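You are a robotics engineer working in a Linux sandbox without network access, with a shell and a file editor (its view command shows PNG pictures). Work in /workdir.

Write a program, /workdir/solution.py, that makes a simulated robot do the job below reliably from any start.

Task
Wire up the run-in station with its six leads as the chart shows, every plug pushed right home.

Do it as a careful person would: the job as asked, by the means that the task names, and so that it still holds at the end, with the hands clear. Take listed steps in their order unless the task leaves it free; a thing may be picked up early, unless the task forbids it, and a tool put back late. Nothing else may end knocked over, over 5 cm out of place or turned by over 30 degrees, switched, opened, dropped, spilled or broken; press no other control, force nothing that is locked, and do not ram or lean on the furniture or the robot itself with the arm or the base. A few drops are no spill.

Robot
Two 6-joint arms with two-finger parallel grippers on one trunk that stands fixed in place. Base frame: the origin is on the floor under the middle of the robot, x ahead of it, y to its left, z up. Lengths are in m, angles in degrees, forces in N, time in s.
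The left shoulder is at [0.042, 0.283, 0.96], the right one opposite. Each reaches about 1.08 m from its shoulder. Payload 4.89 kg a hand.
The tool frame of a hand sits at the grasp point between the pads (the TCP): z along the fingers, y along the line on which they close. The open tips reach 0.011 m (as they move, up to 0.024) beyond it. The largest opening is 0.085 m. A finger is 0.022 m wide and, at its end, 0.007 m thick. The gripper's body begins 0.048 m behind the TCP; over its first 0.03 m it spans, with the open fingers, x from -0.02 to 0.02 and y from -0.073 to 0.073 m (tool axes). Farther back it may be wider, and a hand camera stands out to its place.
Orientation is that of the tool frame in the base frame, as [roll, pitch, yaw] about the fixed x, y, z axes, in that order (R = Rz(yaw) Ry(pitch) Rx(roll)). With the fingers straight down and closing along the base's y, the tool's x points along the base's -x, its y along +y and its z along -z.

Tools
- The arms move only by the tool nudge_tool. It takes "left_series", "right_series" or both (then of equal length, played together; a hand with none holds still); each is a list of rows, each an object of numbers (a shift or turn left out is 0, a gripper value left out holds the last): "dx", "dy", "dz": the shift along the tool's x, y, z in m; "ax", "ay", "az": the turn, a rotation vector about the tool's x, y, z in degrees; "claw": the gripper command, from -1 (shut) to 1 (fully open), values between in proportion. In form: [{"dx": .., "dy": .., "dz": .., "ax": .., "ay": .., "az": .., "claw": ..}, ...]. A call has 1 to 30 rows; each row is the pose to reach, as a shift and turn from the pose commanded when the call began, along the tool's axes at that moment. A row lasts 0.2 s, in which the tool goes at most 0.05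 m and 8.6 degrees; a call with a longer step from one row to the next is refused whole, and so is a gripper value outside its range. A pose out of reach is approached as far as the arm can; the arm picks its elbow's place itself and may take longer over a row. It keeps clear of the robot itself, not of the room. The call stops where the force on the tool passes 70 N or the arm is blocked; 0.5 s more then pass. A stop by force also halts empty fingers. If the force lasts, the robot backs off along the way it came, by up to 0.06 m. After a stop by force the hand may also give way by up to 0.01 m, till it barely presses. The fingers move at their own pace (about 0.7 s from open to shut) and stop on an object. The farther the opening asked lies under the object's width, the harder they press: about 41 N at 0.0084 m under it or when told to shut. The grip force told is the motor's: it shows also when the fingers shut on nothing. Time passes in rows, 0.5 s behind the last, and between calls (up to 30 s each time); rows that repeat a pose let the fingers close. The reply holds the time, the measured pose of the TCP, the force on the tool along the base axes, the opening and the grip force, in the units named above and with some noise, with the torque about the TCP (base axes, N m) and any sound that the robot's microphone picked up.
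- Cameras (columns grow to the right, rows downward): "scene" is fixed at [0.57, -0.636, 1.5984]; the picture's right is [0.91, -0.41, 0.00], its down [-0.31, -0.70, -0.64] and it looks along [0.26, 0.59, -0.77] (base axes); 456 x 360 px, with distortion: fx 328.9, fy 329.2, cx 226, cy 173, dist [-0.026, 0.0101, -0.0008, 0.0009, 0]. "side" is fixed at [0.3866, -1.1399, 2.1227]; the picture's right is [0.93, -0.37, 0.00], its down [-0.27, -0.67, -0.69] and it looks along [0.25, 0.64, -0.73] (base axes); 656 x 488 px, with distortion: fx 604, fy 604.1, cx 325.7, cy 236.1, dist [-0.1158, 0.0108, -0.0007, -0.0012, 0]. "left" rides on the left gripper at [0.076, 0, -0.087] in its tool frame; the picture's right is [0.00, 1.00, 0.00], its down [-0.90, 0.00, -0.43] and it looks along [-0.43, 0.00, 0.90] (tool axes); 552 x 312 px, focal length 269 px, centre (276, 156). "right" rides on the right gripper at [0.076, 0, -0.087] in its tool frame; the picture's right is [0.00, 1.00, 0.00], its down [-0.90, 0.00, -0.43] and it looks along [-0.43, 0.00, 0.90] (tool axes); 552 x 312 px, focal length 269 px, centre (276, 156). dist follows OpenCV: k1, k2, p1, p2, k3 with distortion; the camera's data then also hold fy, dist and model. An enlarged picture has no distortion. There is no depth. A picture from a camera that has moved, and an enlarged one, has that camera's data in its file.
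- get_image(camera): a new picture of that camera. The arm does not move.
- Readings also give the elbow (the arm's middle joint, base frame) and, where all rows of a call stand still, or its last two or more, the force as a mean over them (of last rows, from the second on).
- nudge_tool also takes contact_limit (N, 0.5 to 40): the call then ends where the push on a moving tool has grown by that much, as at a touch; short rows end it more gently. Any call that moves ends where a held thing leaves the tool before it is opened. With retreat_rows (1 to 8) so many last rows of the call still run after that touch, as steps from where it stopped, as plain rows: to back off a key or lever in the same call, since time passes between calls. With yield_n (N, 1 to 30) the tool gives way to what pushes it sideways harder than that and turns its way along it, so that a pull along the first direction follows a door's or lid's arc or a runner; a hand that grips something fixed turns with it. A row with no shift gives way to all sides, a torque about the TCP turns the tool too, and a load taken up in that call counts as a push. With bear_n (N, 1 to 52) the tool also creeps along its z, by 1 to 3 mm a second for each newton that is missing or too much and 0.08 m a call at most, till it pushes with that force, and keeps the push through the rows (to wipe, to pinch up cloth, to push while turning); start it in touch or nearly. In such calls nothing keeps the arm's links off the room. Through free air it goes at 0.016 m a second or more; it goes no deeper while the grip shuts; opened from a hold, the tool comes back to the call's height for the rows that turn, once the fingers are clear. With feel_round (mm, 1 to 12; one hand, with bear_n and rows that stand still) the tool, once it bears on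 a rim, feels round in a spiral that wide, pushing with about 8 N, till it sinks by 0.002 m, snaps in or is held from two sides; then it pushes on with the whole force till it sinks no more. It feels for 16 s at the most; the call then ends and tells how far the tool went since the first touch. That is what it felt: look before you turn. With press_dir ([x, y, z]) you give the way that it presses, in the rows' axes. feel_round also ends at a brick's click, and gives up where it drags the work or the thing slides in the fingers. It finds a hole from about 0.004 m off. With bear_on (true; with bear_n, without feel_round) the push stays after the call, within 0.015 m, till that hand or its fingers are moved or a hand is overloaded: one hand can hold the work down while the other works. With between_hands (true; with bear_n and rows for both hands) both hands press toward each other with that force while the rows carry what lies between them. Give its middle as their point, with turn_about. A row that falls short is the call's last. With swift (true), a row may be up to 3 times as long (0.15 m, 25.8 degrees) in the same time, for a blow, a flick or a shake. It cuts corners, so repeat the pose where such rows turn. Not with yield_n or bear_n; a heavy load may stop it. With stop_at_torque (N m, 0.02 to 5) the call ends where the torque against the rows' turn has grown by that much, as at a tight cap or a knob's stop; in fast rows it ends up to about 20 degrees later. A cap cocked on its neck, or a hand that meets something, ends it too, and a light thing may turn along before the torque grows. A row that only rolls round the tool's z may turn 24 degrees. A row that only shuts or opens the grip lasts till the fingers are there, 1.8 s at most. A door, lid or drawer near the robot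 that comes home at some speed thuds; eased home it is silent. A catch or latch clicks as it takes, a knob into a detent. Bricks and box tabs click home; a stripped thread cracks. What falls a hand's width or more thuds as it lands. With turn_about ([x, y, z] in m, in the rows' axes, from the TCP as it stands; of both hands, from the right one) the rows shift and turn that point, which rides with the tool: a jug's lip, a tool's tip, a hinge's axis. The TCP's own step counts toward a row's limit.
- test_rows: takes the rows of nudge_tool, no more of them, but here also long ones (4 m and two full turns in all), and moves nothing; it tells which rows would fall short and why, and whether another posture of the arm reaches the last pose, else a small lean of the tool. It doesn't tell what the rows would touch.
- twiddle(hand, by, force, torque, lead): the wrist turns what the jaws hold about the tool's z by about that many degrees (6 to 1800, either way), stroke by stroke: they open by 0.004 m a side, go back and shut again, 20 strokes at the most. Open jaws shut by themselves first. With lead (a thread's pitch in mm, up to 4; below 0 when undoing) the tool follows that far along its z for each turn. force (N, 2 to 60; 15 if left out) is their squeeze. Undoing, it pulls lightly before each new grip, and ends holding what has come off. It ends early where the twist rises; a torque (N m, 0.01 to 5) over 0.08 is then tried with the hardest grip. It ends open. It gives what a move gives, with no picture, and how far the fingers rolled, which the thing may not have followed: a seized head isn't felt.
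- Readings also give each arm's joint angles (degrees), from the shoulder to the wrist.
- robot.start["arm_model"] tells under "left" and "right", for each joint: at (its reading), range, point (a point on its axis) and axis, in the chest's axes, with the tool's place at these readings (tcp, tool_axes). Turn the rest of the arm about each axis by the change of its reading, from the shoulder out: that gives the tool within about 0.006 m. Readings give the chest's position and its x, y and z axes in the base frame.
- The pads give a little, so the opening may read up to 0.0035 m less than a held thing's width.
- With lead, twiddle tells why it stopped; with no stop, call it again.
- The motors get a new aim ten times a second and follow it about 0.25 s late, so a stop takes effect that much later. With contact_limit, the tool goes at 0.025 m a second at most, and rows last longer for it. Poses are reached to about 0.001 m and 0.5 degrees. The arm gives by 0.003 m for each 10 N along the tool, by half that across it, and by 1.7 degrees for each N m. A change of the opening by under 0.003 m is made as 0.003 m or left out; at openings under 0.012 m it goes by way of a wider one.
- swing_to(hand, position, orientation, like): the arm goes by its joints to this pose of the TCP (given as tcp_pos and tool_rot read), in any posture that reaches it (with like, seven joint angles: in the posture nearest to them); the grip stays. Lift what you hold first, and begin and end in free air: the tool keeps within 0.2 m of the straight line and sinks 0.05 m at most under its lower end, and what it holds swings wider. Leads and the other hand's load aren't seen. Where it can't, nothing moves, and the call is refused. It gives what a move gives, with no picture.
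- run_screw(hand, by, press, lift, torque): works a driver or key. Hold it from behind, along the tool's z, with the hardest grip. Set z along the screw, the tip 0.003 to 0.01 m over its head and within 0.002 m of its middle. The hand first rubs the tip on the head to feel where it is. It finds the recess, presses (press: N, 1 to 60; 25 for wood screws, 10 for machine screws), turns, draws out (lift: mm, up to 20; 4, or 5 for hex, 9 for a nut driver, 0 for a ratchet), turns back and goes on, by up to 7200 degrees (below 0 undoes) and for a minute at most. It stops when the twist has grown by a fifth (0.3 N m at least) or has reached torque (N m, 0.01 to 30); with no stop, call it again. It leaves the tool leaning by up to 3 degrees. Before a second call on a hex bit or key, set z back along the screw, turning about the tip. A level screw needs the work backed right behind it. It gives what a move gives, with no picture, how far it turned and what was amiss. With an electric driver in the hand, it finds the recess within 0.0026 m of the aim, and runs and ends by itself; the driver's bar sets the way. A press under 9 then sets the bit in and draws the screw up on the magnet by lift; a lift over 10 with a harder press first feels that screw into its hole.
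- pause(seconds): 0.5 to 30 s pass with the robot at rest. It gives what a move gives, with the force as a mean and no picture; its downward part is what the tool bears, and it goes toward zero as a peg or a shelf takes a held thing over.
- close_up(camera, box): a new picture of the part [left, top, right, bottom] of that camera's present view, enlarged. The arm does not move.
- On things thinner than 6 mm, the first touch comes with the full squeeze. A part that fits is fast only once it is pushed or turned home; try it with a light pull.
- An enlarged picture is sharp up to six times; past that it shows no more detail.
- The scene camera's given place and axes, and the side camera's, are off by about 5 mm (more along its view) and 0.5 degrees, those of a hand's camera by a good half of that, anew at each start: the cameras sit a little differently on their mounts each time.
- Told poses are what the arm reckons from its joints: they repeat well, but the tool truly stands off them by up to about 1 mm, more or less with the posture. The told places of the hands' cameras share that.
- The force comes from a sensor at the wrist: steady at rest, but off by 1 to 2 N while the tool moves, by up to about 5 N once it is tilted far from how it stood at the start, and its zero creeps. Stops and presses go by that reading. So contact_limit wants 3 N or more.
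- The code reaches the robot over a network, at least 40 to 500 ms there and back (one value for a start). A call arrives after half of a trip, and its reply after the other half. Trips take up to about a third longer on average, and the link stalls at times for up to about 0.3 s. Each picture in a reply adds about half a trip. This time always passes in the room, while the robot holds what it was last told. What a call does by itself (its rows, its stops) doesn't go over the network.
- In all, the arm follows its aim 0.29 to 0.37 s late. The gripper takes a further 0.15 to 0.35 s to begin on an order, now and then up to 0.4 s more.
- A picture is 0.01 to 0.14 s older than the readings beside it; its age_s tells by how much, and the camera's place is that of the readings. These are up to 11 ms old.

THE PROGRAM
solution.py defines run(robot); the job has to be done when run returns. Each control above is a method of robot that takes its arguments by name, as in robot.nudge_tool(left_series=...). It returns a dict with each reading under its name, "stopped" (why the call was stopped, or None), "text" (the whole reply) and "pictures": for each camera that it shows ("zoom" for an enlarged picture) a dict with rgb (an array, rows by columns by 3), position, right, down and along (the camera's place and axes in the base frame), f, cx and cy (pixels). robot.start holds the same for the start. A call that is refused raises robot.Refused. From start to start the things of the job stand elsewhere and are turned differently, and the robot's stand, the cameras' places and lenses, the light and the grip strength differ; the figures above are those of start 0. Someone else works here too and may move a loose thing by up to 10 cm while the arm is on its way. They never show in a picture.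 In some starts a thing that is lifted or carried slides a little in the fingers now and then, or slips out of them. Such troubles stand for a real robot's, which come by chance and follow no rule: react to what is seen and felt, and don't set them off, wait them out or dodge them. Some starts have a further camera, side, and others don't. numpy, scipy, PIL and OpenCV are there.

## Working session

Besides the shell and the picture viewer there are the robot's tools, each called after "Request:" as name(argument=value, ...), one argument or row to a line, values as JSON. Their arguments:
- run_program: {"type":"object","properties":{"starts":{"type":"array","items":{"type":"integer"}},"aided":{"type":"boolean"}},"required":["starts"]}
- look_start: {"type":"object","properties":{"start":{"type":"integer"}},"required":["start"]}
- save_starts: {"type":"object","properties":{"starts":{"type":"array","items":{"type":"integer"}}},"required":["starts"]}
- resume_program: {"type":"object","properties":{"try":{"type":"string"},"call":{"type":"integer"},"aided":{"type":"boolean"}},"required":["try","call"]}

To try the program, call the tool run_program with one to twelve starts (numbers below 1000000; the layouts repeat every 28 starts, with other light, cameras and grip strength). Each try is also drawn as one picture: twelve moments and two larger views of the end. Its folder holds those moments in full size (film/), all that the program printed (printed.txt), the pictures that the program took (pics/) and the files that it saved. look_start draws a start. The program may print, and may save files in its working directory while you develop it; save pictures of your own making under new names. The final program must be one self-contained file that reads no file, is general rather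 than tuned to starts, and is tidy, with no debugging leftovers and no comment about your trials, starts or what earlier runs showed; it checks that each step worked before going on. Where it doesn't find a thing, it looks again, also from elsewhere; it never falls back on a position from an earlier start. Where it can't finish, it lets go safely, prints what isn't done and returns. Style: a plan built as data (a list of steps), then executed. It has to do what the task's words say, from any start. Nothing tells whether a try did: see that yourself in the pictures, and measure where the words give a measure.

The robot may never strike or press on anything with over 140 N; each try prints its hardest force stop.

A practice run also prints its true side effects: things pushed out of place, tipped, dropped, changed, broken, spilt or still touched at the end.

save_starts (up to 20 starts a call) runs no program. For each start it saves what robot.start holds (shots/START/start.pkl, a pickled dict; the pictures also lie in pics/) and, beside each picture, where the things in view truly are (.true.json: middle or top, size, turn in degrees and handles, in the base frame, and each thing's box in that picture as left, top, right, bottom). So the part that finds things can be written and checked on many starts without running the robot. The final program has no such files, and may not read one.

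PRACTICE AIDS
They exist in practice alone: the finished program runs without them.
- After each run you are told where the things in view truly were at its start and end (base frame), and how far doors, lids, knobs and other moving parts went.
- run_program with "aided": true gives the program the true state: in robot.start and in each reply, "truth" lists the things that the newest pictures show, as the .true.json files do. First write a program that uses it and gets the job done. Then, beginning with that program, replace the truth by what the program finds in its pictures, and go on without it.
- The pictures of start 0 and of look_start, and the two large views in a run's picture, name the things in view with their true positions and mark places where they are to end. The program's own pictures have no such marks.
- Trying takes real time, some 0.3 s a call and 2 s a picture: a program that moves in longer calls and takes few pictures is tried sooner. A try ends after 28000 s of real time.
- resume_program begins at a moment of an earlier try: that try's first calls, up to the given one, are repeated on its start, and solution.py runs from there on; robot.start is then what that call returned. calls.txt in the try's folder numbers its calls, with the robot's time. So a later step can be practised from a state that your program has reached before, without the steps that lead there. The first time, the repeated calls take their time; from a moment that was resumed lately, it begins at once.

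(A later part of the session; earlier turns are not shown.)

```bash
cd /workdir; python3 -c "
import json,pickle,numpy as np
for s in range(28):
  seen={}
  for c in ['side','scene','left','right']:
    t=json.load(open(f'shots/{s}/pics/000_{c}.true.json'))
    for th in t['things']:
      if 'plug' in th['name']: seen[(th['name'],tuple(th['centre']))]=th
  print(s,' | '.join(f\"{k[0][:3]} {v['centre'][0]:.2f},{v['centre'][1]:.2f},{v['centre'][2]:.3f} y{v.get('yaw',999):.0f} t{v.get('tilt')} h{1000*(v['foot_top_z'][1]-v['foot_top_z'][0]):.0f}\" for k,v in sorted(seen.items())))
"
```

```text
0 bla 0.68,-0.16,0.746 y178 t90 h14 | bla 0.70,0.37,0.746 y-2 t90 h14 | blu 0.85,0.09,0.745 y1 t90 h11 | blu 0.85,-0.44,0.745 y-179 t90 h11 | gre 0.86,0.18,0.745 y1 t90 h13 | gre 0.88,-0.35,0.745 y-179 t90 h13 | red 0.80,-0.21,0.745 y173 t90 h11 | red 0.86,0.32,0.745 y-7 t90 h11 | whi 0.75,-0.08,0.744 y173 t90 h9 | whi 0.81,0.45,0.744 y-7 t90 h9
1 bla 0.67,0.34,0.746 y3 t90 h14 | bla 0.69,-0.19,0.746 y-177 t90 h14 | blu 0.75,0.20,0.745 y4 t90 h11 | blu 0.78,-0.33,0.745 y176 t90 h11 | gre 0.80,-0.44,0.745 y174 t90 h11 | gre 0.81,0.10,0.745 y-2 t90 h11 | red 0.75,0.43,0.745 y5 t90 h11 | red 0.80,-0.10,0.748 y-176 t92 h15 | whi 0.73,-0.16,0.744 y174 t90 h9 | whi 0.79,0.37,0.744 y-2 t90 h9
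2 bla 0.37,-0.58,0.746 y126 t90 h14 | bla 0.77,-0.25,0.746 y-52 t90 h14 | blu 0.33,-0.82,0.745 y131 t90 h11 | blu 0.71,-0.45,0.745 y-49 t90 h11 | gre 0.24,-0.86,0.745 y129 t90 h11 | gre 0.65,-0.52,0.746 y-55 t89 h11 | red 0.42,-0.64,0.745 y130 t90 h11 | red 0.82,-0.29,0.745 y-50 t90 h11 | whi 0.45,-0.45,0.744 y116 t90 h9 | whi 0.90,-0.17,0.744 y-56 t90 h9
3 bla 0.66,0.19,0.746 y7 t90 h14 | bla 0.74,-0.33,0.746 y-174 t90 h14 | blu 0.74,0.07,0.746 y17 t90 h11 | blu 0.75,-0.45,0.745 y179 t90 h11 | gre 0.71,0.14,0.748 y35 t84 h16 | gre 0.80,-0.38,0.745 y-179 t90 h11 | red 0.74,-0.19,0.745 y173 t90 h11 | red 0.81,0.34,0.745 y-6 t90 h11 | whi 0.69,-0.31,0.744 y-168 t90 h9 | whi 0.70,0.22,0.744 y-1 t90 h9
4 bla 0.62,0.31,0.746 y1 t90 h14 | bla 0.63,-0.22,0.746 y-179 t90 h14 | blu 0.76,0.07,0.745 y8 t90 h11 | blu 0.77,-0.46,0.745 y179 t90 h11 | gre 0.72,0.01,0.745 y33 t90 h13 | gre 0.81,-0.51,0.745 y179 t90 h13 | red 0.76,-0.36,0.746 y163 t89 h12 | red 0.82,0.16,0.745 y-4 t90 h11 | whi 0.76,0.34,0.744 y6 t90 h9 | whi 0.80,-0.19,0.747 y-177 t93 h16
5 bla 0.67,0.30,0.746 y2 t90 h14 | bla 0.69,-0.23,0.746 y-178 t90 h14 | blu 0.81,-0.43,0.745 y179 t90 h11 | blu 0.83,0.10,0.745 y-2 t90 h11 | gre 0.79,-0.49,0.745 y177 t90 h15 | gre 0.89,-0.02,0.811 y124 t90 h13 | red 0.77,0.33,0.745 y6 t90 h11 | red 0.82,-0.19,0.747 y-160 t83 h17 | whi 0.70,0.45,0.744 y-3 t90 h9 | whi 0.72,-0.08,0.745 y-171 t88 h10
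6 bla 0.62,0.00,0.746 y178 t90 h12 | bla 0.64,0.53,0.746 y-2 t90 h12 | blu 0.76,-0.32,0.745 y172 t90 h11 | blu 0.82,0.20,0.746 y-15 t89 h12 | gre 0.73,-0.39,0.745 y171 t90 h15 | gre 0.83,0.13,0.745 y0 t90 h15 | red 0.80,0.53,0.745 y2 t90 h11 | red 0.82,-0.00,0.745 y-178 t90 h11 | whi 0.65,0.38,0.744 y-9 t90 h9 | whi 0.74,-0.13,0.744 y173 t90 h9
7 bla 0.64,-0.03,0.746 y169 t90 h14 | bla 0.74,0.49,0.746 y-9 t90 h14 | blu 0.74,-0.37,0.745 y175 t90 h11 | blu 0.80,0.16,0.745 y-10 t90 h11 | gre 0.72,-0.28,0.745 y-174 t90 h13 | gre 0.78,0.25,0.745 y0 t90 h13 | red 0.70,0.32,0.748 y9 t89 h17 | red 0.74,-0.21,0.747 y179 t92 h15 | whi 0.70,0.44,0.744 y6 t90 h9 | whi 0.81,-0.07,0.744 y-169 t90 h9
8 bla 0.61,-0.20,0.746 y-176 t90 h14 | bla 0.65,0.32,0.746 y-4 t90 h14 | blu 0.81,-0.02,0.747 y-7 t90 h15 | blu 0.81,-0.55,0.745 y-176 t90 h11 | gre 0.82,0.08,0.745 y1 t90 h13 | gre 0.83,-0.46,0.745 y-179 t90 h13 | red 0.75,0.30,0.745 y5 t90 h11 | red 0.81,-0.22,0.747 y173 t90 h15 | whi 0.70,0.17,0.744 y5 t90 h9 | whi 0.75,-0.36,0.744 y-175 t90 h9
9 bla 0.73,-0.23,0.746 y-177 t90 h16 | bla 0.84,0.25,0.750 y-54 t89 h17 | blu 0.82,-0.39,0.745 y176 t90 h11 | blu 0.86,0.14,0.748 y-5 t90 h15 | gre 0.68,-0.07,0.746 y72 t89 h13 | gre 0.89,-0.50,0.746 y-176 t90 h11 | red 0.83,0.34,0.745 y4 t90 h11 | red 0.88,-0.19,0.745 y-179 t90 h11 | whi 0.69,0.37,0.744 y6 t90 h9 | whi 0.74,-0.15,0.744 y-172 t90 h9
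10 bla 0.64,-0.11,0.746 y178 t90 h14 | bla 0.66,0.42,0.746 y-2 t90 h14 | blu 0.82,-0.35,0.746 y-168 t89 h11 | blu 0.82,0.16,0.745 y-17 t90 h11 | gre 0.80,-0.51,0.746 y-170 t90 h11 | gre 0.80,0.02,0.746 y-1 t90 h13 | red 0.74,-0.08,0.745 y174 t90 h11 | red 0.79,0.45,0.745 y-5 t90 h11 | whi 0.72,0.40,0.744 y11 t90 h9 | whi 0.82,-0.12,0.744 y-170 t90 h9
11 bla 0.66,-0.11,0.746 y135 t90 h14 | bla 0.74,0.39,0.746 y4 t90 h14 | blu 0.77,-0.51,0.745 y171 t90 h11 | blu 0.80,0.02,0.745 y-3 t90 h11 | gre 0.74,-0.58,0.745 y-176 t90 h13 | gre 0.83,-0.06,0.745 y-9 t90 h13 | red 0.73,-0.32,0.745 y-174 t90 h11 | red 0.74,0.21,0.745 y3 t90 h11 | whi 0.75,-0.26,0.744 y174 t90 h9 | whi 0.81,0.27,0.744 y-7 t90 h9
12 bla 0.61,-0.07,0.746 y176 t90 h12 | bla 0.65,0.46,0.746 y-4 t90 h12 | blu 0.79,0.30,0.745 y0 t90 h11 | blu 0.80,-0.23,0.745 y-180 t90 h11 | gre 0.72,0.11,0.745 y2 t90 h11 | gre 0.81,-0.42,0.745 y-169 t90 h11 | red 0.73,-0.10,0.748 y177 t90 h15 | red 0.77,0.43,0.745 y-2 t90 h11 | whi 0.69,-0.04,0.744 y-175 t90 h9 | whi 0.70,0.49,0.744 y-2 t90 h9
13 bla 0.71,0.34,0.746 y15 t90 h14 | bla 0.87,-0.16,0.746 y-152 t90 h14 | blu 0.80,0.15,0.745 y9 t90 h11 | blu 0.86,-0.38,0.745 y-175 t90 h11 | gre 0.78,-0.28,0.745 y-180 t90 h13 | gre 0.78,0.26,0.745 y0 t90 h13 | red 0.76,0.51,0.745 y10 t90 h11 | red 0.86,-0.01,0.745 y-170 t90 h11 | whi 0.76,0.44,0.744 y11 t90 h9 | whi 0.86,-0.08,0.744 y-164 t90 h9
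14 bla 0.70,0.14,0.746 y9 t90 h14 | bla 0.78,-0.38,0.746 y-171 t90 h14 | blu 0.86,-0.51,0.745 y177 t90 h11 | blu 0.86,0.02,0.745 y2 t90 h11 | gre 0.84,-0.61,0.745 y178 t90 h13 | gre 0.88,-0.08,0.745 y3 t90 h13 | red 0.79,-0.25,0.745 y174 t90 h11 | red 0.87,0.26,0.745 y12 t90 h11 | whi 0.82,0.25,0.744 y1 t90 h9 | whi 0.94,-0.24,0.811 y-136 t89 h9
15 bla 0.66,0.44,0.746 y2 t90 h14 | bla 0.68,-0.09,0.746 y-178 t90 h14 | blu 0.85,-0.38,0.745 y178 t90 h11 | blu 0.87,0.15,0.745 y-2 t90 h11 | gre 0.75,-0.31,0.745 y178 t90 h13 | gre 0.76,0.23,0.745 y-2 t90 h13 | red 0.78,0.38,0.745 y7 t90 h11 | red 0.83,-0.15,0.745 y172 t90 h11 | whi 0.73,-0.21,0.745 y167 t88 h10 | whi 0.84,0.29,0.744 y2 t90 h9
16 bla 0.61,-0.24,0.746 y180 t90 h14 | bla 0.62,0.29,0.746 y0 t90 h14 | blu 0.76,-0.49,0.745 y179 t90 h11 | blu 0.77,0.04,0.745 y-1 t90 h11 | gre 0.80,0.02,0.745 y0 t90 h13 | gre 0.81,-0.51,0.745 y-180 t90 h13 | red 0.83,-0.20,0.745 y180 t90 h11 | red 0.83,0.33,0.745 y-1 t90 h11 | whi 0.62,-0.33,0.744 y172 t90 h9 | whi 0.69,0.19,0.744 y-8 t90 h9
17 bla 0.66,-0.23,0.746 y179 t90 h12 | bla 0.67,0.30,0.746 y-1 t90 h12 | blu 0.85,-0.51,0.745 y179 t90 h11 | blu 0.86,0.02,0.745 y-2 t90 h11 | gre 0.65,-0.35,0.745 y-64 t90 h13 | gre 0.68,0.10,0.745 y-164 t90 h13 | red 0.79,-0.25,0.745 y173 t90 h11 | red 0.85,0.28,0.745 y-7 t90 h11 | whi 0.73,-0.33,0.744 y-166 t90 h9 | whi 0.74,0.19,0.744 y0 t90 h9
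18 bla 0.62,-0.27,0.746 y177 t90 h14 | bla 0.65,0.26,0.746 y-3 t90 h14 | blu 0.80,-0.43,0.745 y180 t90 h11 | blu 0.81,0.10,0.745 y0 t90 h11 | gre 0.71,0.04,0.745 y1 t90 h13 | gre 0.72,-0.49,0.745 y-179 t90 h13 | red 0.81,0.27,0.745 y2 t90 h11 | red 0.83,-0.26,0.745 y173 t90 h11 | whi 0.74,0.36,0.744 y8 t90 h9 | whi 0.81,-0.17,0.745 y-176 t88 h10
19 bla 0.79,-0.31,0.746 y178 t89 h14 | bla 0.81,0.22,0.746 y-3 t90 h14 | blu 0.70,0.14,0.745 y18 t90 h11 | blu 0.83,-0.38,0.745 y-166 t90 h11 | gre 0.88,-0.51,0.745 y-178 t90 h13 | gre 0.88,0.02,0.745 y-9 t90 h13 | red 0.85,-0.21,0.745 y178 t90 h11 | red 0.87,0.32,0.745 y-2 t90 h11 | whi 0.72,0.38,0.744 y0 t90 h9 | whi 0.75,-0.15,0.744 y-176 t90 h9
20 bla 0.68,-0.10,0.746 y-179 t90 h14 | bla 0.78,0.42,0.746 y-10 t90 h14 | blu 0.84,0.19,0.745 y2 t90 h11 | blu 0.87,-0.34,0.745 y-178 t90 h11 | gre 0.85,0.01,0.745 y-4 t90 h13 | gre 0.85,-0.53,0.745 y-180 t90 h13 | red 0.79,-0.25,0.745 y175 t90 h11 | red 0.83,0.28,0.745 y-5 t90 h11 | whi 0.73,-0.12,0.744 y169 t90 h9 | whi 0.84,0.40,0.744 y-11 t90 h9
21 bla 0.61,0.46,0.746 y1 t90 h12 | bla 0.62,-0.07,0.746 y-179 t90 h12 | blu 0.78,0.23,0.745 y-3 t90 h11 | blu 0.78,-0.29,0.745 y-179 t90 h11 | gre 0.73,-0.22,0.745 y171 t90 h13 | gre 0.83,0.30,0.745 y3 t90 h13 | red 0.63,-0.14,0.745 y168 t90 h11 | red 0.73,0.38,0.745 y-12 t90 h11 | whi 0.79,0.41,0.744 y-1 t90 h9 | whi 0.81,-0.12,0.744 y-180 t90 h9
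22 bla 0.72,0.44,0.746 y9 t90 h16 | bla 0.81,-0.08,0.747 y-164 t86 h20 | blu 0.82,-0.42,0.745 y180 t90 h11 | blu 0.82,0.11,0.745 y0 t90 h11 | gre 0.71,-0.42,0.745 y179 t90 h13 | gre 0.71,0.12,0.745 y-1 t90 h13 | red 0.75,-0.19,0.745 y174 t90 h11 | red 0.81,0.33,0.745 y-6 t90 h11 | whi 0.66,0.28,0.744 y3 t90 h9 | whi 0.69,-0.25,0.744 y-177 t90 h9
23 bla 0.63,0.13,0.746 y178 t90 h14 | bla 0.65,0.66,0.746 y-2 t90 h14 | blu 0.82,0.46,0.745 y0 t90 h11 | blu 0.82,-0.07,0.745 y-180 t90 h11 | gre 0.71,0.02,0.745 y173 t90 h13 | gre 0.78,0.55,0.746 y-9 t89 h13 | red 0.75,0.66,0.745 y7 t90 h11 | red 0.80,0.13,0.745 y-178 t90 h11 | whi 0.71,0.63,0.744 y4 t90 h9 | whi 0.75,0.10,0.744 y-178 t90 h9
24 bla 0.62,0.44,0.746 y2 t90 h14 | bla 0.64,-0.09,0.746 y-178 t90 h14 | blu 0.73,-0.42,0.745 y175 t90 h11 | blu 0.79,0.11,0.745 y-6 t90 h11 | gre 0.70,0.12,0.745 y15 t90 h13 | gre 0.83,-0.39,0.745 y-169 t90 h13 | red 0.80,0.34,0.745 y3 t90 h11 | red 0.83,-0.19,0.745 y-177 t90 h11 | whi 0.72,0.32,0.744 y4 t90 h9 | whi 0.74,-0.21,0.744 y-179 t90 h9
25 bla 0.67,-0.13,0.746 y176 t90 h14 | bla 0.70,0.40,0.746 y-4 t90 h14 | blu 0.82,-0.32,0.745 y177 t90 h11 | blu 0.83,0.21,0.745 y-2 t90 h11 | gre 0.87,0.18,0.745 y1 t90 h13 | gre 0.88,-0.35,0.745 y-180 t90 h13 | red 0.74,-0.20,0.745 y175 t90 h11 | red 0.80,0.33,0.745 y-3 t90 h11 | whi 0.77,0.41,0.744 y0 t90 h9 | whi 0.79,-0.12,0.744 y-178 t90 h9
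26 bla 0.62,-0.09,0.746 y179 t90 h14 | bla 0.63,0.44,0.746 y-1 t90 h14 | blu 0.76,-0.38,0.745 y176 t90 h11 | blu 0.81,0.15,0.746 y-12 t89 h12 | gre 0.79,-0.51,0.745 y179 t90 h13 | gre 0.83,0.03,0.746 y-8 t89 h14 | red 0.77,0.45,0.745 y5 t90 h11 | red 0.83,-0.08,0.748 y-179 t93 h17 | whi 0.68,-0.16,0.744 y170 t90 h9 | whi 0.74,0.36,0.744 y4 t90 h9
27 bla 0.69,0.01,0.746 y169 t90 h14 | bla 0.77,0.53,0.746 y-9 t90 h14 | blu 0.81,-0.34,0.745 y175 t90 h11 | blu 0.85,0.19,0.745 y-5 t90 h11 | gre 0.75,0.28,0.745 y3 t90 h13 | gre 0.78,-0.25,0.745 y-178 t90 h13 | red 0.71,-0.16,0.745 y168 t90 h11 | red 0.82,0.36,0.747 y-4 t90 h15 | whi 0.73,-0.05,0.752 y178 t91 h11 | whi 0.83,0.47,0.744 y-10 t90 h9
```

```bash
cd /workdir; cat > solution.py <<'EOF'
import numpy as np, pickle
from scipy.spatial.transform import Rotation as Rot

def R_of(rpy): return Rot.from_euler('xyz', rpy, degrees=True).as_matrix()

def run(robot):
    st = robot.start
    cur = {h:(np.array(st[h+'_tcp_pos']), R_of(st[h+'_tool_rot'])) for h in ('left','right')}
    def move(h, p, R, claw=None):
        p0,R0 = cur[h]
        d = R0.T@(np.array(p)-p0); rv = Rot.from_matrix(R0.T@R).as_rotvec(degrees=True)
        n = int(max(1,np.ceil(np.linalg.norm(d)/0.04), np.ceil(np.linalg.norm(rv)/7)))
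        rows=[dict(zip(('dx','dy','dz','ax','ay','az'),map(float,np.r_[d,rv]*(i+1)/n))) for i in range(n)]
        if claw is not None:
            for r in rows: r['claw']=claw
        r = robot.nudge_tool(**{h+'_series':rows})
        cur[h]=(np.array(p),R)
        print(r['text'], list(r['pictures']), [k for k in r])
        return r
    D = R_of([180,0,180])
    def tilt(a): return Rot.from_euler('y',-a,degrees=True).as_matrix()@D
    move('left',[0.6,0.4,1.05],D)
    move('right',[0.78,0.0,0.90],tilt(20))
    r=robot.get_image(camera='right')
    r=robot.close_up(camera='right',box=[138,78,414,234])
    move('right',[0.76,0.0,0.80],tilt(35))
    r=robot.get_image(camera='right')
    r=robot.close_up(camera='right',box=[138,78,414,234])
    print({k:v for k,v in r['pictures']['zoom'].items() if k!='rgb'}, r['pictures']['zoom']['rgb'].shape)
    r=robot.close_up(camera='right',box=[230,100,322,152])
    print({k:v for k,v in r['pictures']['zoom'].items() if k!='rgb'}, r['pictures']['zoom']['rgb'].shape)
    move('right',[0.76,-0.25,0.80],tilt(35))
    r=robot.close_up(camera='right',box=[100,50,452,250])
    move('left',[0.76,0.25,0.80],tilt(35))
    r=robot.close_up(camera='left',box=[100,50,452,250])
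EOF
```

```text
(no output)
```

Request:
run_program(
  starts=[0],
  aided=true,
)

```text
start 0: the program ran to its end; ended at 12 s after 12 calls; force stops 0; side effects: none; picture: runs/003_start0/film.png
truly, at the start (base frame, m): black station lead middle [0.689, 0.108, 0.743]; black lead plug middle [0.699, 0.373, 0.746], turned -2.0 degrees; black lead plug middle [0.678, -0.157, 0.746], turned 178.0 degrees; white station lead middle [0.78, 0.182, 0.742]; white lead plug middle [0.812, 0.446, 0.744], turned -7.0 degrees; white lead plug middle [0.747, -0.081, 0.744], turned 173.0 degrees; blue station lead middle [0.851, -0.172, 0.743]; blue lead plug middle [0.847, 0.094, 0.745], turned 1.0 degrees; blue lead plug middle [0.855, -0.437, 0.745], turned -179.0 degrees; red station lead middle [0.825, 0.058, 0.743]; red lead plug middle [0.859, 0.322, 0.745], turned -7.0 degrees; red lead plug middle [0.795, -0.206, 0.745], turned 173.0 degrees; green station lead middle [0.87, -0.087, 0.743]; green lead plug middle [0.862, 0.181, 0.745], turned 1.0 degrees; green lead plug middle [0.876, -0.354, 0.745], turned -179.0 degrees; yellow station lead middle [0.726, -0.096, 0.743]
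truly, at the end (base frame, m): black station lead middle [0.689, 0.108, 0.743]; black lead plug middle [0.699, 0.373, 0.746], turned -2.0 degrees; black lead plug middle [0.678, -0.157, 0.746], turned 178.0 degrees; white station lead middle [0.78, 0.182, 0.742]; white lead plug middle [0.812, 0.446, 0.744], turned -7.0 degrees; white lead plug middle [0.747, -0.081, 0.744], turned 173.0 degrees; blue station lead middle [0.851, -0.172, 0.743]; blue lead plug middle [0.847, 0.094, 0.745], turned 1.0 degrees; blue lead plug middle [0.855, -0.437, 0.745], turned -179.0 degrees; red station lead middle [0.825, 0.058, 0.743]; red lead plug middle [0.859, 0.322, 0.745], turned -7.0 degrees; red lead plug middle [0.795, -0.206, 0.745], turned 173.0 degrees; green station lead middle [0.87, -0.087, 0.743]; green lead plug middle [0.862, 0.181, 0.745], turned 1.0 degrees; green lead plug middle [0.876, -0.354, 0.745], turned -179.0 degrees; yellow station lead middle [0.726, -0.096, 0.743]
1]), 'f': 1613.0, 'cx': 276.0, 'cy': 336.0, 'age_s': 0.04} (312, 552, 3)
clock: 9.3
left_tcp_pos: [0.6002, 0.3999, 1.05]
left_tool_rot: [180.0, 0.0, 180.0]
left_ft_force: [0.2, -0.4, 0.5]
left_ft_torque: [0.05, 0.03, 0.0]
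left_finger_gap: 0.0851
left_gripper_force: 0.0
left_joint angles: [-12.2, 5.7, 0.0, 97.7, 103.4, 90.0, -12.3]
left_elbow: [0.1028, 0.422, 1.3829]
right_tcp_pos: [0.7601, -0.2503, 0.8006]
right_tool_rot: [179.9, 34.9, -180.0]
right_ft_force: [-1.7, -0.2, 1.3]
right_ft_torque: [0.08, -0.07, 0.0]
right_finger_gap: 0.0851
right_gripper_force: 0.1
right_joint angles: [3.6, 42.0, 0.0, 106.5, 183.4, 91.9, 2.9]
right_elbow: [0.3431, -0.3951, 1.276]
right joints allow a turn about the tool's z of: [170.0, -170.0]
chest position: [-0.0, -0.0001, 0.96]
chest axes: [[1.0, -0.0001, 0.0], [0.0001, 1.0, 0.0001], [0.0, -0.0001, 1.0]] [] ['stopped', 'text', 'clock', 'left_tcp_pos', 'left_tool_rot', 'left_ft_force', 'left_ft_torque', 'left_finger_gap', 'left_gripper_force', 'left_joint angles', 'left_elbow', 'right_tcp_pos', 'right_tool_rot', 'right_ft_force', 'right_ft_torque', 'right_finger_gap', 'right_gripper_force', 'right_joint angles', 'right_elbow', "right joints allow a turn about the tool's z of", 'chest position', 'chest axes', 'truth', 'pictures']
clock: 11.9
left_tcp_pos: [0.7603, 0.2498, 0.8008]
left_tool_rot: [180.0, 34.8, 179.9]
left_ft_force: [0.2, 1.3, 0.3]
left_ft_torque: [-0.16, 0.07, -0.01]
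left_finger_gap: 0.0851
left_gripper_force: 0.1
left_joint angles: [3.6, 41.9, 0.0, 106.4, 183.0, 92.0, 2.9]
left_elbow: [0.3429, 0.395, 1.2759]
right_tcp_pos: [0.7601, -0.2501, 0.8005]
right_tool_rot: [180.0, 34.9, -180.0]
right_ft_force: [-2.3, -0.3, 1.6]
right_ft_torque: [0.1, -0.1, 0.03]
right_finger_gap: 0.0851
right_gripper_force: 0.0
right_joint angles: [3.6, 42.0, 0.0, 106.5, 183.3, 92.1, 3.0]
right_elbow: [0.3431, -0.3951, 1.276]
left joints allow a turn about the tool's z of: [170.0, -170.0]
chest position: [-0.0001, -0.0001, 0.96]
chest axes: [[1.0, -0.0001, 0.0001], [0.0001, 1.0, 0.0001], [-0.0001, -0.0001, 1.0]] [] ['stopped', 'text', 'clock', 'left_tcp_pos', 'left_tool_rot', 'left_ft_force', 'left_ft_torque', 'left_finger_gap', 'left_gripper_force', 'left_joint angles', 'left_elbow', 'right_tcp_pos', 'right_tool_rot', 'right_ft_force', 'right_ft_torque', 'right_finger_gap', 'right_gripper_force', 'right_joint angles', 'right_elbow', "left joints allow a turn about the tool's z of", 'chest position', 'chest axes', 'truth', 'pictures']
```

```bash
cd /workdir; ls -R runs/003_start0 | head -50; cat runs/003_start0/calls.txt | cut -c1-200; grep -n "zoom\|'f':" runs/003_start0/printed.txt | cut -c1-400; cat runs/003_start0/pics/*zoom*.json | cut -c1-1200 | head -5
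```

```text
runs/003_start0:
calls.txt
film
film.png
pics
printed.txt
solution.py

runs/003_start0/film:
00_0s.png
01_0s.png
02_5s.png
03_5s.png
04_5s.png
05_5s.png
06_12s.png
07_12s.png
08_12s.png
09_12s.png
10_12s.png
11_12s.png

runs/003_start0/pics:
000_left.json
000_left.png
000_right.json
000_right.png
000_scene.json
000_scene.png
000_side.json
000_side.png
003_right.json
003_right.png
005_zoom.json
005_zoom.png
007_right.json
007_right.png
008_zoom.json
008_zoom.png
009_zoom.json
009_zoom.png
011_zoom.json
011_zoom.png
014_zoom.json
014_zoom.png
1 1.9 s nudge_tool
2 5.0 s nudge_tool
3 5.1 s get_image
4 5.2 s close_up
5 6.7 s nudge_tool
6 6.8 s get_image
7 7.0 s close_up
8 7.1 s close_up
9 9.3 s nudge_tool
10 9.4 s close_up
11 11.9 s nudge_tool
12 12.1 s close_up
61:{'position': array([6.479e-01, 6.000e-04, 8.273e-01]), 'right': array([2.0e-04, 1.0e+00, 2.4e-03]), 'down': array([ 0.492 , -0.0022,  0.8706]), 'along': array([ 0.8706,  0.0009, -0.492 ]), 'f': 537.7, 'cx': 276.0, 'cy': 156.0, 'age_s': 0.023} (312, 552, 3)
62:{'position': array([6.479e-01, 6.000e-04, 8.273e-01]), 'right': array([2.0e-04, 1.0e+00, 2.3e-03]), 'down': array([ 0.4921, -0.0022,  0.8705]), 'along': array([ 0.8705,  0.0009, -0.4921]), 'f': 1613.0, 'cx': 276.0, 'cy': 336.0, 'age_s': 0.04} (312, 552, 3)
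{"position": [0.6787, 0.0004, 0.9546], "right": [0.0011, 1.0, 0.0013], "down": [0.699, -0.0017, 0.7151], "along": [0.7151, 0.0002, -0.699], "f": 537.7, "cx": 276.0, "cy": 156.0, "age_s": 0.034}{"position": [0.6479, 0.0006, 0.8273], "right": [0.0002, 1.0, 0.0024], "down": [0.492, -0.0022, 0.8706], "along": [0.8706, 0.0009, -0.492], "f": 537.7, "cx": 276.0, "cy": 156.0, "age_s": 0.023}{"position": [0.6479, 0.0006, 0.8273], "right": [0.0002, 1.0, 0.0023], "down": [0.4921, -0.0022, 0.8705], "along": [0.8705, 0.0009, -0.4921], "f": 1613.0, "cx": 276.0, "cy": 336.0, "age_s": 0.04}{"position": [0.6482, -0.2504, 0.8271], "right": [-0.0003, 1.0, 0.0034], "down": [0.492, -0.0028, 0.8706], "along": [0.8706, 0.0019, -0.492], "f": 419.4, "cx": 276.0, "cy": 165.4, "age_s": 0.04}{"position": [0.6486, 0.2495, 0.8277], "right": [0.0022, 1.0, 0.0015], "down": [0.4943, -0.0024, 0.8692], "along": [0.8692, -0.0012, -0.4943], "f": 419.4, "cx": 276.0, "cy": 165.4, "age_s": 0.054}
```

```bash
cd /workdir; cat > mont.py <<'EOF'
import sys
from PIL import Image, ImageDraw
def mont(files,out,cols=2,scale=1.5,label=True):
    ims=[Image.open(f).convert('RGB') for f in files]
    w=int(max(i.width for i in ims)*scale);h=int(max(i.height for i in ims)*scale)
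    rows=(len(ims)+cols-1)//cols
    W=Image.new('RGB',(w*cols,h*rows))
    for k,(im,f) in enumerate(zip(ims,files)):
        im=im.resize((int(im.width*scale),int(im.height*scale)),Image.LANCZOS)
        if label: ImageDraw.Draw(im).text((3,3),'/'.join(f.split('/')[-3:]),fill=(255,255,0))
        W.paste(im,(w*(k%cols),h*(k//cols)))
    W.save(out)
if __name__=='__main__':
    mont(sys.argv[4:],sys.argv[1],int(sys.argv[2]),float(sys.argv[3]))
EOF
cd runs/003_start0/pics; python3 /workdir/mont.py /workdir/view/m.png 2 1.7 003_right.png 005_zoom.png 007_right.png 008_zoom.png 011_zoom.png 014_zoom.png
```

```text
(no output)
```

View /workdir/view/m.png

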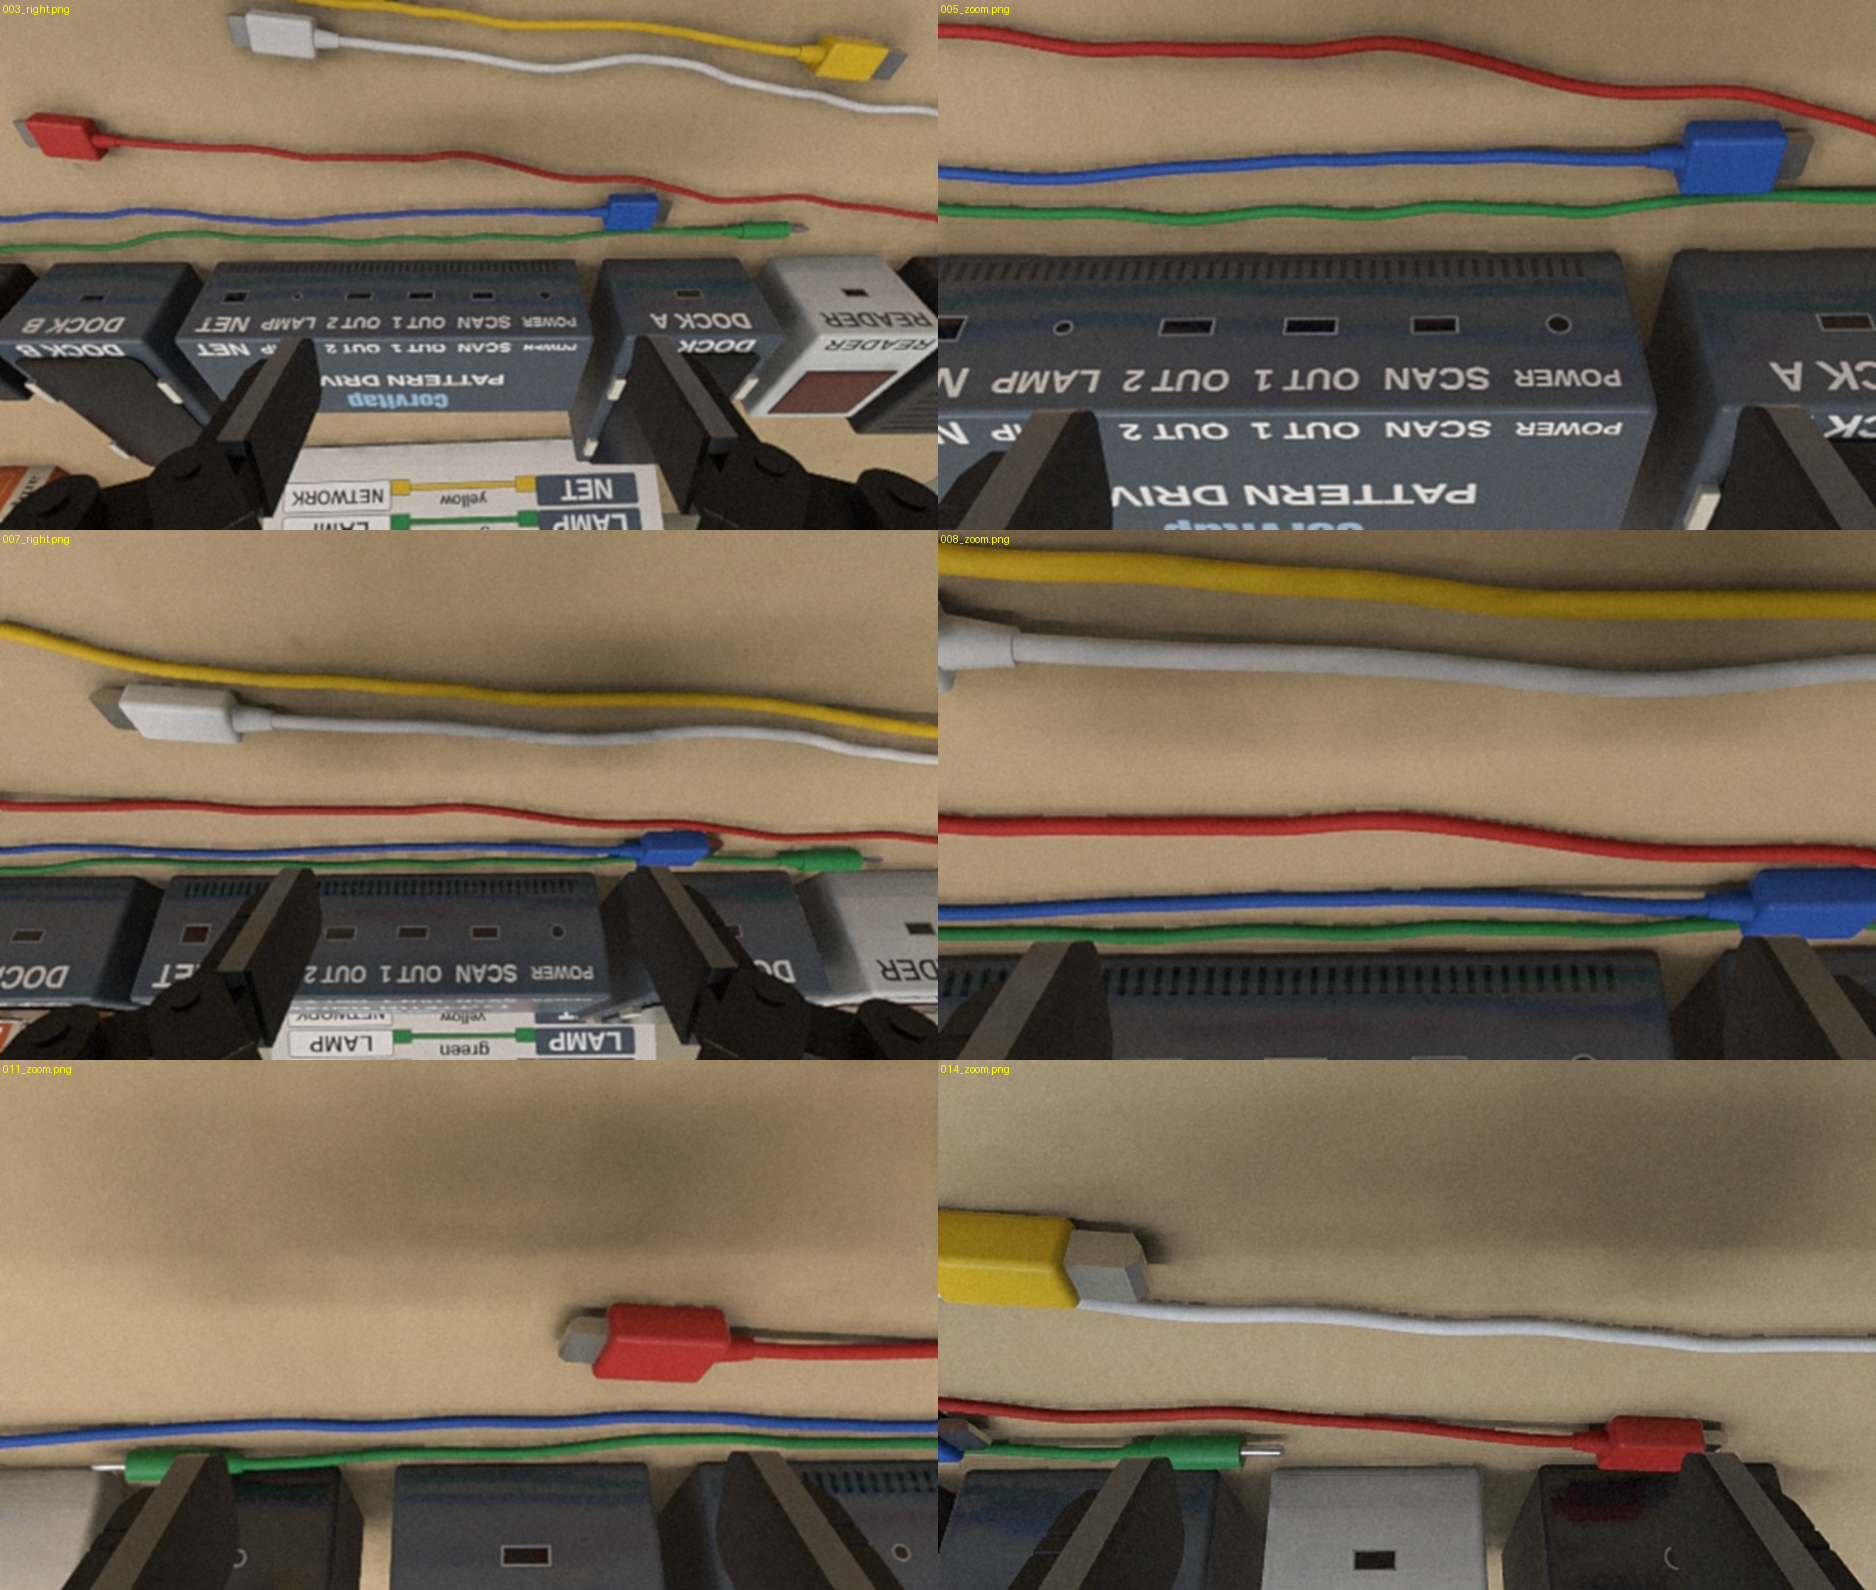

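```bash
cd /workdir; mkdir -p dev; cat > dev/base.py <<'EOF'
import numpy as np, pickle, time, os
from scipy.spatial.transform import Rotation as Rot
np.set_printoptions(precision=4, suppress=True, linewidth=150)
def R_of(rpy): return Rot.from_euler('xyz', rpy, degrees=True).as_matrix()
def rot(ax,a): return Rot.from_euler(ax,a,degrees=True).as_matrix()
DOWN = R_of([180,0,180])
def ori(yaw,tilt=0,roll=0): return rot('z',yaw)@rot('x',roll)@rot('y',-tilt)@DOWN
class Bot:
    def __init__(s,robot):
        s.robot=robot; s.r=robot.start; s.log=[]
    def pose(s,h): return np.array(s.r[h+'_tcp_pos']), R_of(s.r[h+'_tool_rot'])
    def move(s,h,p=None,R=None,claw=None,step=0.04,hold=0,**kw):
        p0,R0=s.pose(h)
        p=p0 if p is None else np.array(p); R=R0 if R is None else R
        d=R0.T@(p-p0); rv=Rot.from_matrix(R0.T@R).as_rotvec(degrees=True)
        n=int(max(1,np.ceil(np.linalg.norm(d)/step),np.ceil(np.linalg.norm(rv)/7)))
        rows=[dict(zip(('dx','dy','dz','ax','ay','az'),map(float,np.r_[d,rv]*(i+1)/n))) for i in range(n)]
        rows+= [dict(rows[-1]) for _ in range(hold)]
        if claw is not None:
            for r in rows: r['claw']=claw
        s.r=s.robot.nudge_tool(**{h+'_series':rows},**kw)
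        s.show(h)
        return s.r
    def show(s,h):
        r=s.r
        extra=[l for l in r['text'].split('\n') if not l.startswith(('left','right','chest','clock'))]
        print(r['clock'],h,r[h+'_tcp_pos'],r[h+'_tool_rot'],'F',r[h+'_ft_force'],'T',r[h+'_ft_torque'],'gap',r[h+'_finger_gap'],r[h+'_gripper_force'],r['stopped'],extra)
    def pic(s,cam,box=None,tag=''):
        r=s.robot.get_image(camera=cam) if box is None else s.robot.close_up(camera=cam,box=[float(b) for b in box])
        p=dict(r['pictures'][cam if box is None else 'zoom'])
        p.update(cam=cam,box=box,tag=tag,truth=r.get('truth'),state={k:v for k,v in s.r.items() if k not in('pictures','text','truth')})
        s.log.append(p); return p
    def zoom_at(s,h,X,k=6,tag=''):
        p,R=s.pose(h); c=p+R@np.array([0.076,0,-0.087]); a=np.radians(25.55)
        A=R@np.array([[0,1,0],[-np.cos(a),0,-np.sin(a)],[-np.sin(a),0,np.cos(a)]]).T
        q=A.T@(np.array(X)-c); u=276+268.8*q[0]/q[2]; v=156+268.8*q[1]/q[2]
        w,hh=276/k,156/k; u=np.clip(u,w,552-w); v=np.clip(v,hh,312-hh)
        return s.pic(h,[u-w,v-hh,u+w,v+hh],tag)
    def save(s,name='log.pkl'): pickle.dump(s.log,open(name,'wb'))
EOF
cat > dev/e1.py <<'EOF'
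def run(robot):
    b=Bot(robot); t0=time.time()
    print(os.getcwd(), os.listdir('.'))
    b.move('left',[0.55,0.5,1.05],ori(0))
    # fingers at several openings, over bare table
    b.move('right',[0.80,-0.55,0.90],ori(0,0))
    for claw in (1,0.5,0,-0.25,-0.5,-0.7,-1):
        b.move('right',claw=claw,hold=4)
        b.pic('right',tag=f'claw{claw}')
        b.pic('right',[184,156,368,260],tag=f'claw{claw}z')
    b.move('right',claw=1,hold=3)
    # station from several places
    for y in (-0.3,-0.15,0.0):
        b.move('right',[0.79,y,0.85],ori(0,20))
        b.pic('right',[138,78,414,234],tag='front')
        b.move('right',[0.83,y,0.96],ori(0,10))
        b.pic('right',tag='top')
    b.move('right',[0.55,-0.5,1.05],ori(0))
    for y in (0.3,0.15,0.0):
        b.move('left',[0.79,y,0.85],ori(0,20))
        b.pic('left',[138,78,414,234],tag='front')
        b.move('left',[0.83,y,0.96],ori(0,10))
        b.pic('left',tag='top')
    b.save()
    print('real',time.time()-t0)
EOF
cat dev/base.py dev/e1.py > solution.py
```

```text
(no output)
```

Request:
run_program(
  starts=[0],
)

```text
start 0: the program ran to its end; ended at 50 s after 49 calls; force stops 0; side effects: none; picture: runs/004_start0/film.png
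truly, at the start (base frame, m): black station lead middle [0.689, 0.108, 0.743]; black lead plug middle [0.699, 0.373, 0.746], turned -2.0 degrees; black lead plug middle [0.678, -0.157, 0.746], turned 178.0 degrees; white station lead middle [0.78, 0.182, 0.742]; white lead plug middle [0.812, 0.446, 0.744], turned -7.0 degrees; white lead plug middle [0.747, -0.081, 0.744], turned 173.0 degrees; blue station lead middle [0.851, -0.172, 0.743]; blue lead plug middle [0.847, 0.094, 0.745], turned 1.0 degrees; blue lead plug middle [0.855, -0.437, 0.745], turned -179.0 degrees; red station lead middle [0.825, 0.058, 0.743]; red lead plug middle [0.859, 0.322, 0.745], turned -7.0 degrees; red lead plug middle [0.795, -0.206, 0.745], turned 173.0 degrees; green station lead middle [0.87, -0.087, 0.743]; green lead plug middle [0.862, 0.181, 0.745], turned 1.0 degrees; green lead plug middle [0.876, -0.354, 0.745], turned -179.0 degrees; yellow station lead middle [0.726, -0.096, 0.743]
truly, at the end (base frame, m): black station lead middle [0.689, 0.108, 0.743]; black lead plug middle [0.699, 0.373, 0.746], turned -2.0 degrees; black lead plug middle [0.678, -0.157, 0.746], turned 178.0 degrees; white station lead middle [0.78, 0.182, 0.742]; white lead plug middle [0.812, 0.446, 0.744], turned -7.0 degrees; white lead plug middle [0.747, -0.081, 0.744], turned 173.0 degrees; blue station lead middle [0.851, -0.172, 0.743]; blue lead plug middle [0.847, 0.094, 0.745], turned 1.0 degrees; blue lead plug middle [0.855, -0.437, 0.745], turned -179.0 degrees; red station lead middle [0.825, 0.058, 0.743]; red lead plug middle [0.859, 0.322, 0.745], turned -7.0 degrees; red lead plug middle [0.795, -0.206, 0.745], turned 173.0 degrees; green station lead middle [0.87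, -0.087, 0.743]; green lead plug middle [0.862, 0.181, 0.745], turned 1.0 degrees; green lead plug middle [0.876, -0.354, 0.745], turned -179.0 degrees; yellow station lead middle [0.726, -0.096, 0.743]
1, 0.0, 0.2] T [-0.01, 0.01, 0.0] gap 0.0851 0.1 None []
9.7 right [0.7992, -0.5505, 0.9004] [179.9, 0.0, -180.0] F [-0.2, -0.3, 0.2] T [0.04, -0.02, 0.0] gap 0.0642 0.1 None []
12.1 right [0.7991, -0.5505, 0.9004] [179.9, 0.0, -180.0] F [0.0, -0.3, 0.0] T [0.05, 0.01, 0.0] gap 0.0422 0.0 None []
14.6 right [0.7992, -0.5505, 0.9004] [179.9, 0.0, -180.0] F [0.0, -0.2, 0.2] T [0.03, 0.01, 0.01] gap 0.0319 0.1 None []
17.0 right [0.7991, -0.5505, 0.9003] [179.9, 0.0, -180.0] F [-0.1, -0.1, 0.1] T [0.02, -0.01, 0.0] gap 0.0213 0.1 None []
19.4 right [0.7991, -0.5505, 0.9004] [179.9, 0.0, -180.0] F [0.0, -0.1, 0.1] T [0.02, 0.0, 0.0] gap 0.0133 0.0 None []
21.8 right [0.7991, -0.5505, 0.9003] [179.9, 0.0, -180.0] F [0.0, -0.2, 0.0] T [0.02, 0.01, 0.0] gap 0.0 31.0 None []
24.6 right [0.7991, -0.5505, 0.9003] [179.9, 0.0, -180.0] F [0.0, -0.1, 0.4] T [0.01, 0.0, 0.01] gap 0.0851 0.1 None []
26.8 right [0.7904, -0.2996, 0.8494] [-179.9, 20.0, -179.8] F [-1.5, -0.9, 0.8] T [0.15, -0.17, 0.04] gap 0.0851 0.0 None []
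28.3 right [0.83, -0.3001, 0.9604] [-180.0, 10.0, -179.9] F [-0.5, 0.0, 0.2] T [0.01, -0.06, 0.0] gap 0.0851 0.0 None []
30.1 right [0.7909, -0.1504, 0.8488] [-180.0, 20.0, 179.5] F [-0.7, 0.1, 0.6] T [0.03, -0.04, 0.0] gap 0.0851 0.0 None []
31.8 right [0.8301, -0.1499, 0.9609] [-179.9, 10.0, -179.8] F [-0.5, -0.2, 0.3] T [0.04, -0.06, 0.01] gap 0.0851 0.0 None []
33.6 right [0.79, 0.0005, 0.8496] [-179.7, 19.9, -180.0] F [-0.8, -0.6, 0.7] T [0.13, -0.05, 0.03] gap 0.0851 0.0 None []
35.1 right [0.8297, -0.0011, 0.9605] [179.5, 10.1, 179.9] F [-0.3, -0.1, 0.3] T [0.02, -0.03, 0.0] gap 0.0851 0.0 None []
39.0 right [0.5507, -0.5002, 1.0515] [179.8, 0.1, -179.9] F [0.1, 0.5, 0.4] T [-0.08, 0.04, 0.0] gap 0.0851 0.0 None []
41.7 left [0.7897, 0.2994, 0.8502] [179.8, 19.7, -179.9] F [-0.1, 0.3, 0.2] T [-0.06, 0.01, 0.06] gap 0.0851 0.1 None []
43.1 left [0.8296, 0.3006, 0.9601] [-179.9, 10.2, 179.9] F [-0.1, -0.2, -0.1] T [0.03, 0.0, 0.02] gap 0.0851 0.1 None []
45.0 left [0.7902, 0.1497, 0.8506] [179.8, 20.2, 180.0] F [0.5, 0.6, 0.0] T [-0.09, 0.08, 0.04] gap 0.0851 0.0 None []
46.5 left [0.8292, 0.1504, 0.9598] [-179.8, 9.7, 180.0] F [-0.1, 0.3, -0.2] T [-0.05, -0.01, 0.0] gap 0.0851 0.1 None []
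48.3 left [0.791, 0.0004, 0.8497] [-180.0, 20.3, -179.8] F [0.3, 0.8, 0.2] T [-0.11, 0.07, 0.0] gap 0.0851 0.0 None []
49.8 left [0.8299, 0.0001, 0.9603] [-180.0, 9.9, 179.8] F [0.5, -0.7, -0.4] T [0.08, 0.07, 0.03] gap 0.0851 0.0 None []
real 39.116822481155396
```

```bash
cd /workdir; ls runs/004_start0; head -c 600 runs/004_start0/printed.txt; cat > dev/sheet.py <<'EOF'
import sys,pickle,cv2,numpy as np
def sheet(ims,out,cols=3,scale=1.0,labels=None,flip=False):
    h=max(i.shape[0] for i in ims);w=max(i.shape[1] for i in ims);H=int(h*scale);Wd=int(w*scale)
    rows=(len(ims)+cols-1)//cols
    W=np.zeros((H*rows,Wd*cols,3),np.uint8)
    for k,im in enumerate(ims):
        if im.ndim==2: im=np.dstack([im]*3)
        if flip: im=im[::-1,::-1]
        im=cv2.resize(np.ascontiguousarray(im),None,fx=scale,fy=scale,interpolation=cv2.INTER_CUBIC if scale>1 else cv2.INTER_AREA)[:H,:Wd].copy()
        if labels: cv2.putText(im,str(labels[k]),(3,14),0,0.5,(255,255,0),1,cv2.LINE_AA)
        W[H*(k//cols):H*(k//cols)+im.shape[0],Wd*(k%cols):Wd*(k%cols)+im.shape[1]]=im
    cv2.imwrite(out,W[...,::-1])
if __name__=='__main__':
    L=pickle.load(open(sys.argv[1],'rb')); idx=eval(sys.argv[2]) 
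    sheet([L[i]['rgb'] for i in idx],'/workdir/view/m.png',int(sys.argv[3]),float(sys.argv[4]),[f"{i} {L[i]['tag']}" for i in idx],flip=len(sys.argv)>5)
EOF
python3 dev/sheet.py runs/004_start0/log.pkl "[0,4,8,12,1,5,9,13]" 4 0.85; cp view/m.png view/m1.png; python3 dev/sheet.py runs/004_start0/log.pkl "range(14,26)" 3 1.1 f
```

```text
calls.txt
film
film.png
log.pkl
pics
printed.txt
solution.py
/workdir/runs/004_start0 ['.link', 'solution.py', 'printed.txt', 'pics']
2.3 left [0.5499, 0.5005, 1.0499] [-179.8, 0.1, 180.0] F [0.5, -0.5, 0.3] T [0.08, 0.08, 0.02] gap 0.0851 0.0 None []
5.4 right [0.7994, -0.5507, 0.9006] [179.8, -0.1, -180.0] F [0.1, -0.3, 0.1] T [0.04, 0.02, 0.02] gap 0.0851 0.0 None []
7.1 right [0.7992, -0.5505, 0.9004] [179.9, 0.0, -180.0] F [0.1, 0.0, 0.2] T [-0.01, 0.01, 0.0] gap 0.0851 0.1 None []
9.7 right [0.7992, -0.5505, 0.9004] [179.9, 0.0, -180.0] F [-0.2, -0.3, 0.2] T [0.04, -0.02, 0.0] gap 0.0642 0.1 None []
12.1 right [0.7991, -0.5505, 0.9004] [179.9, 0.0
```

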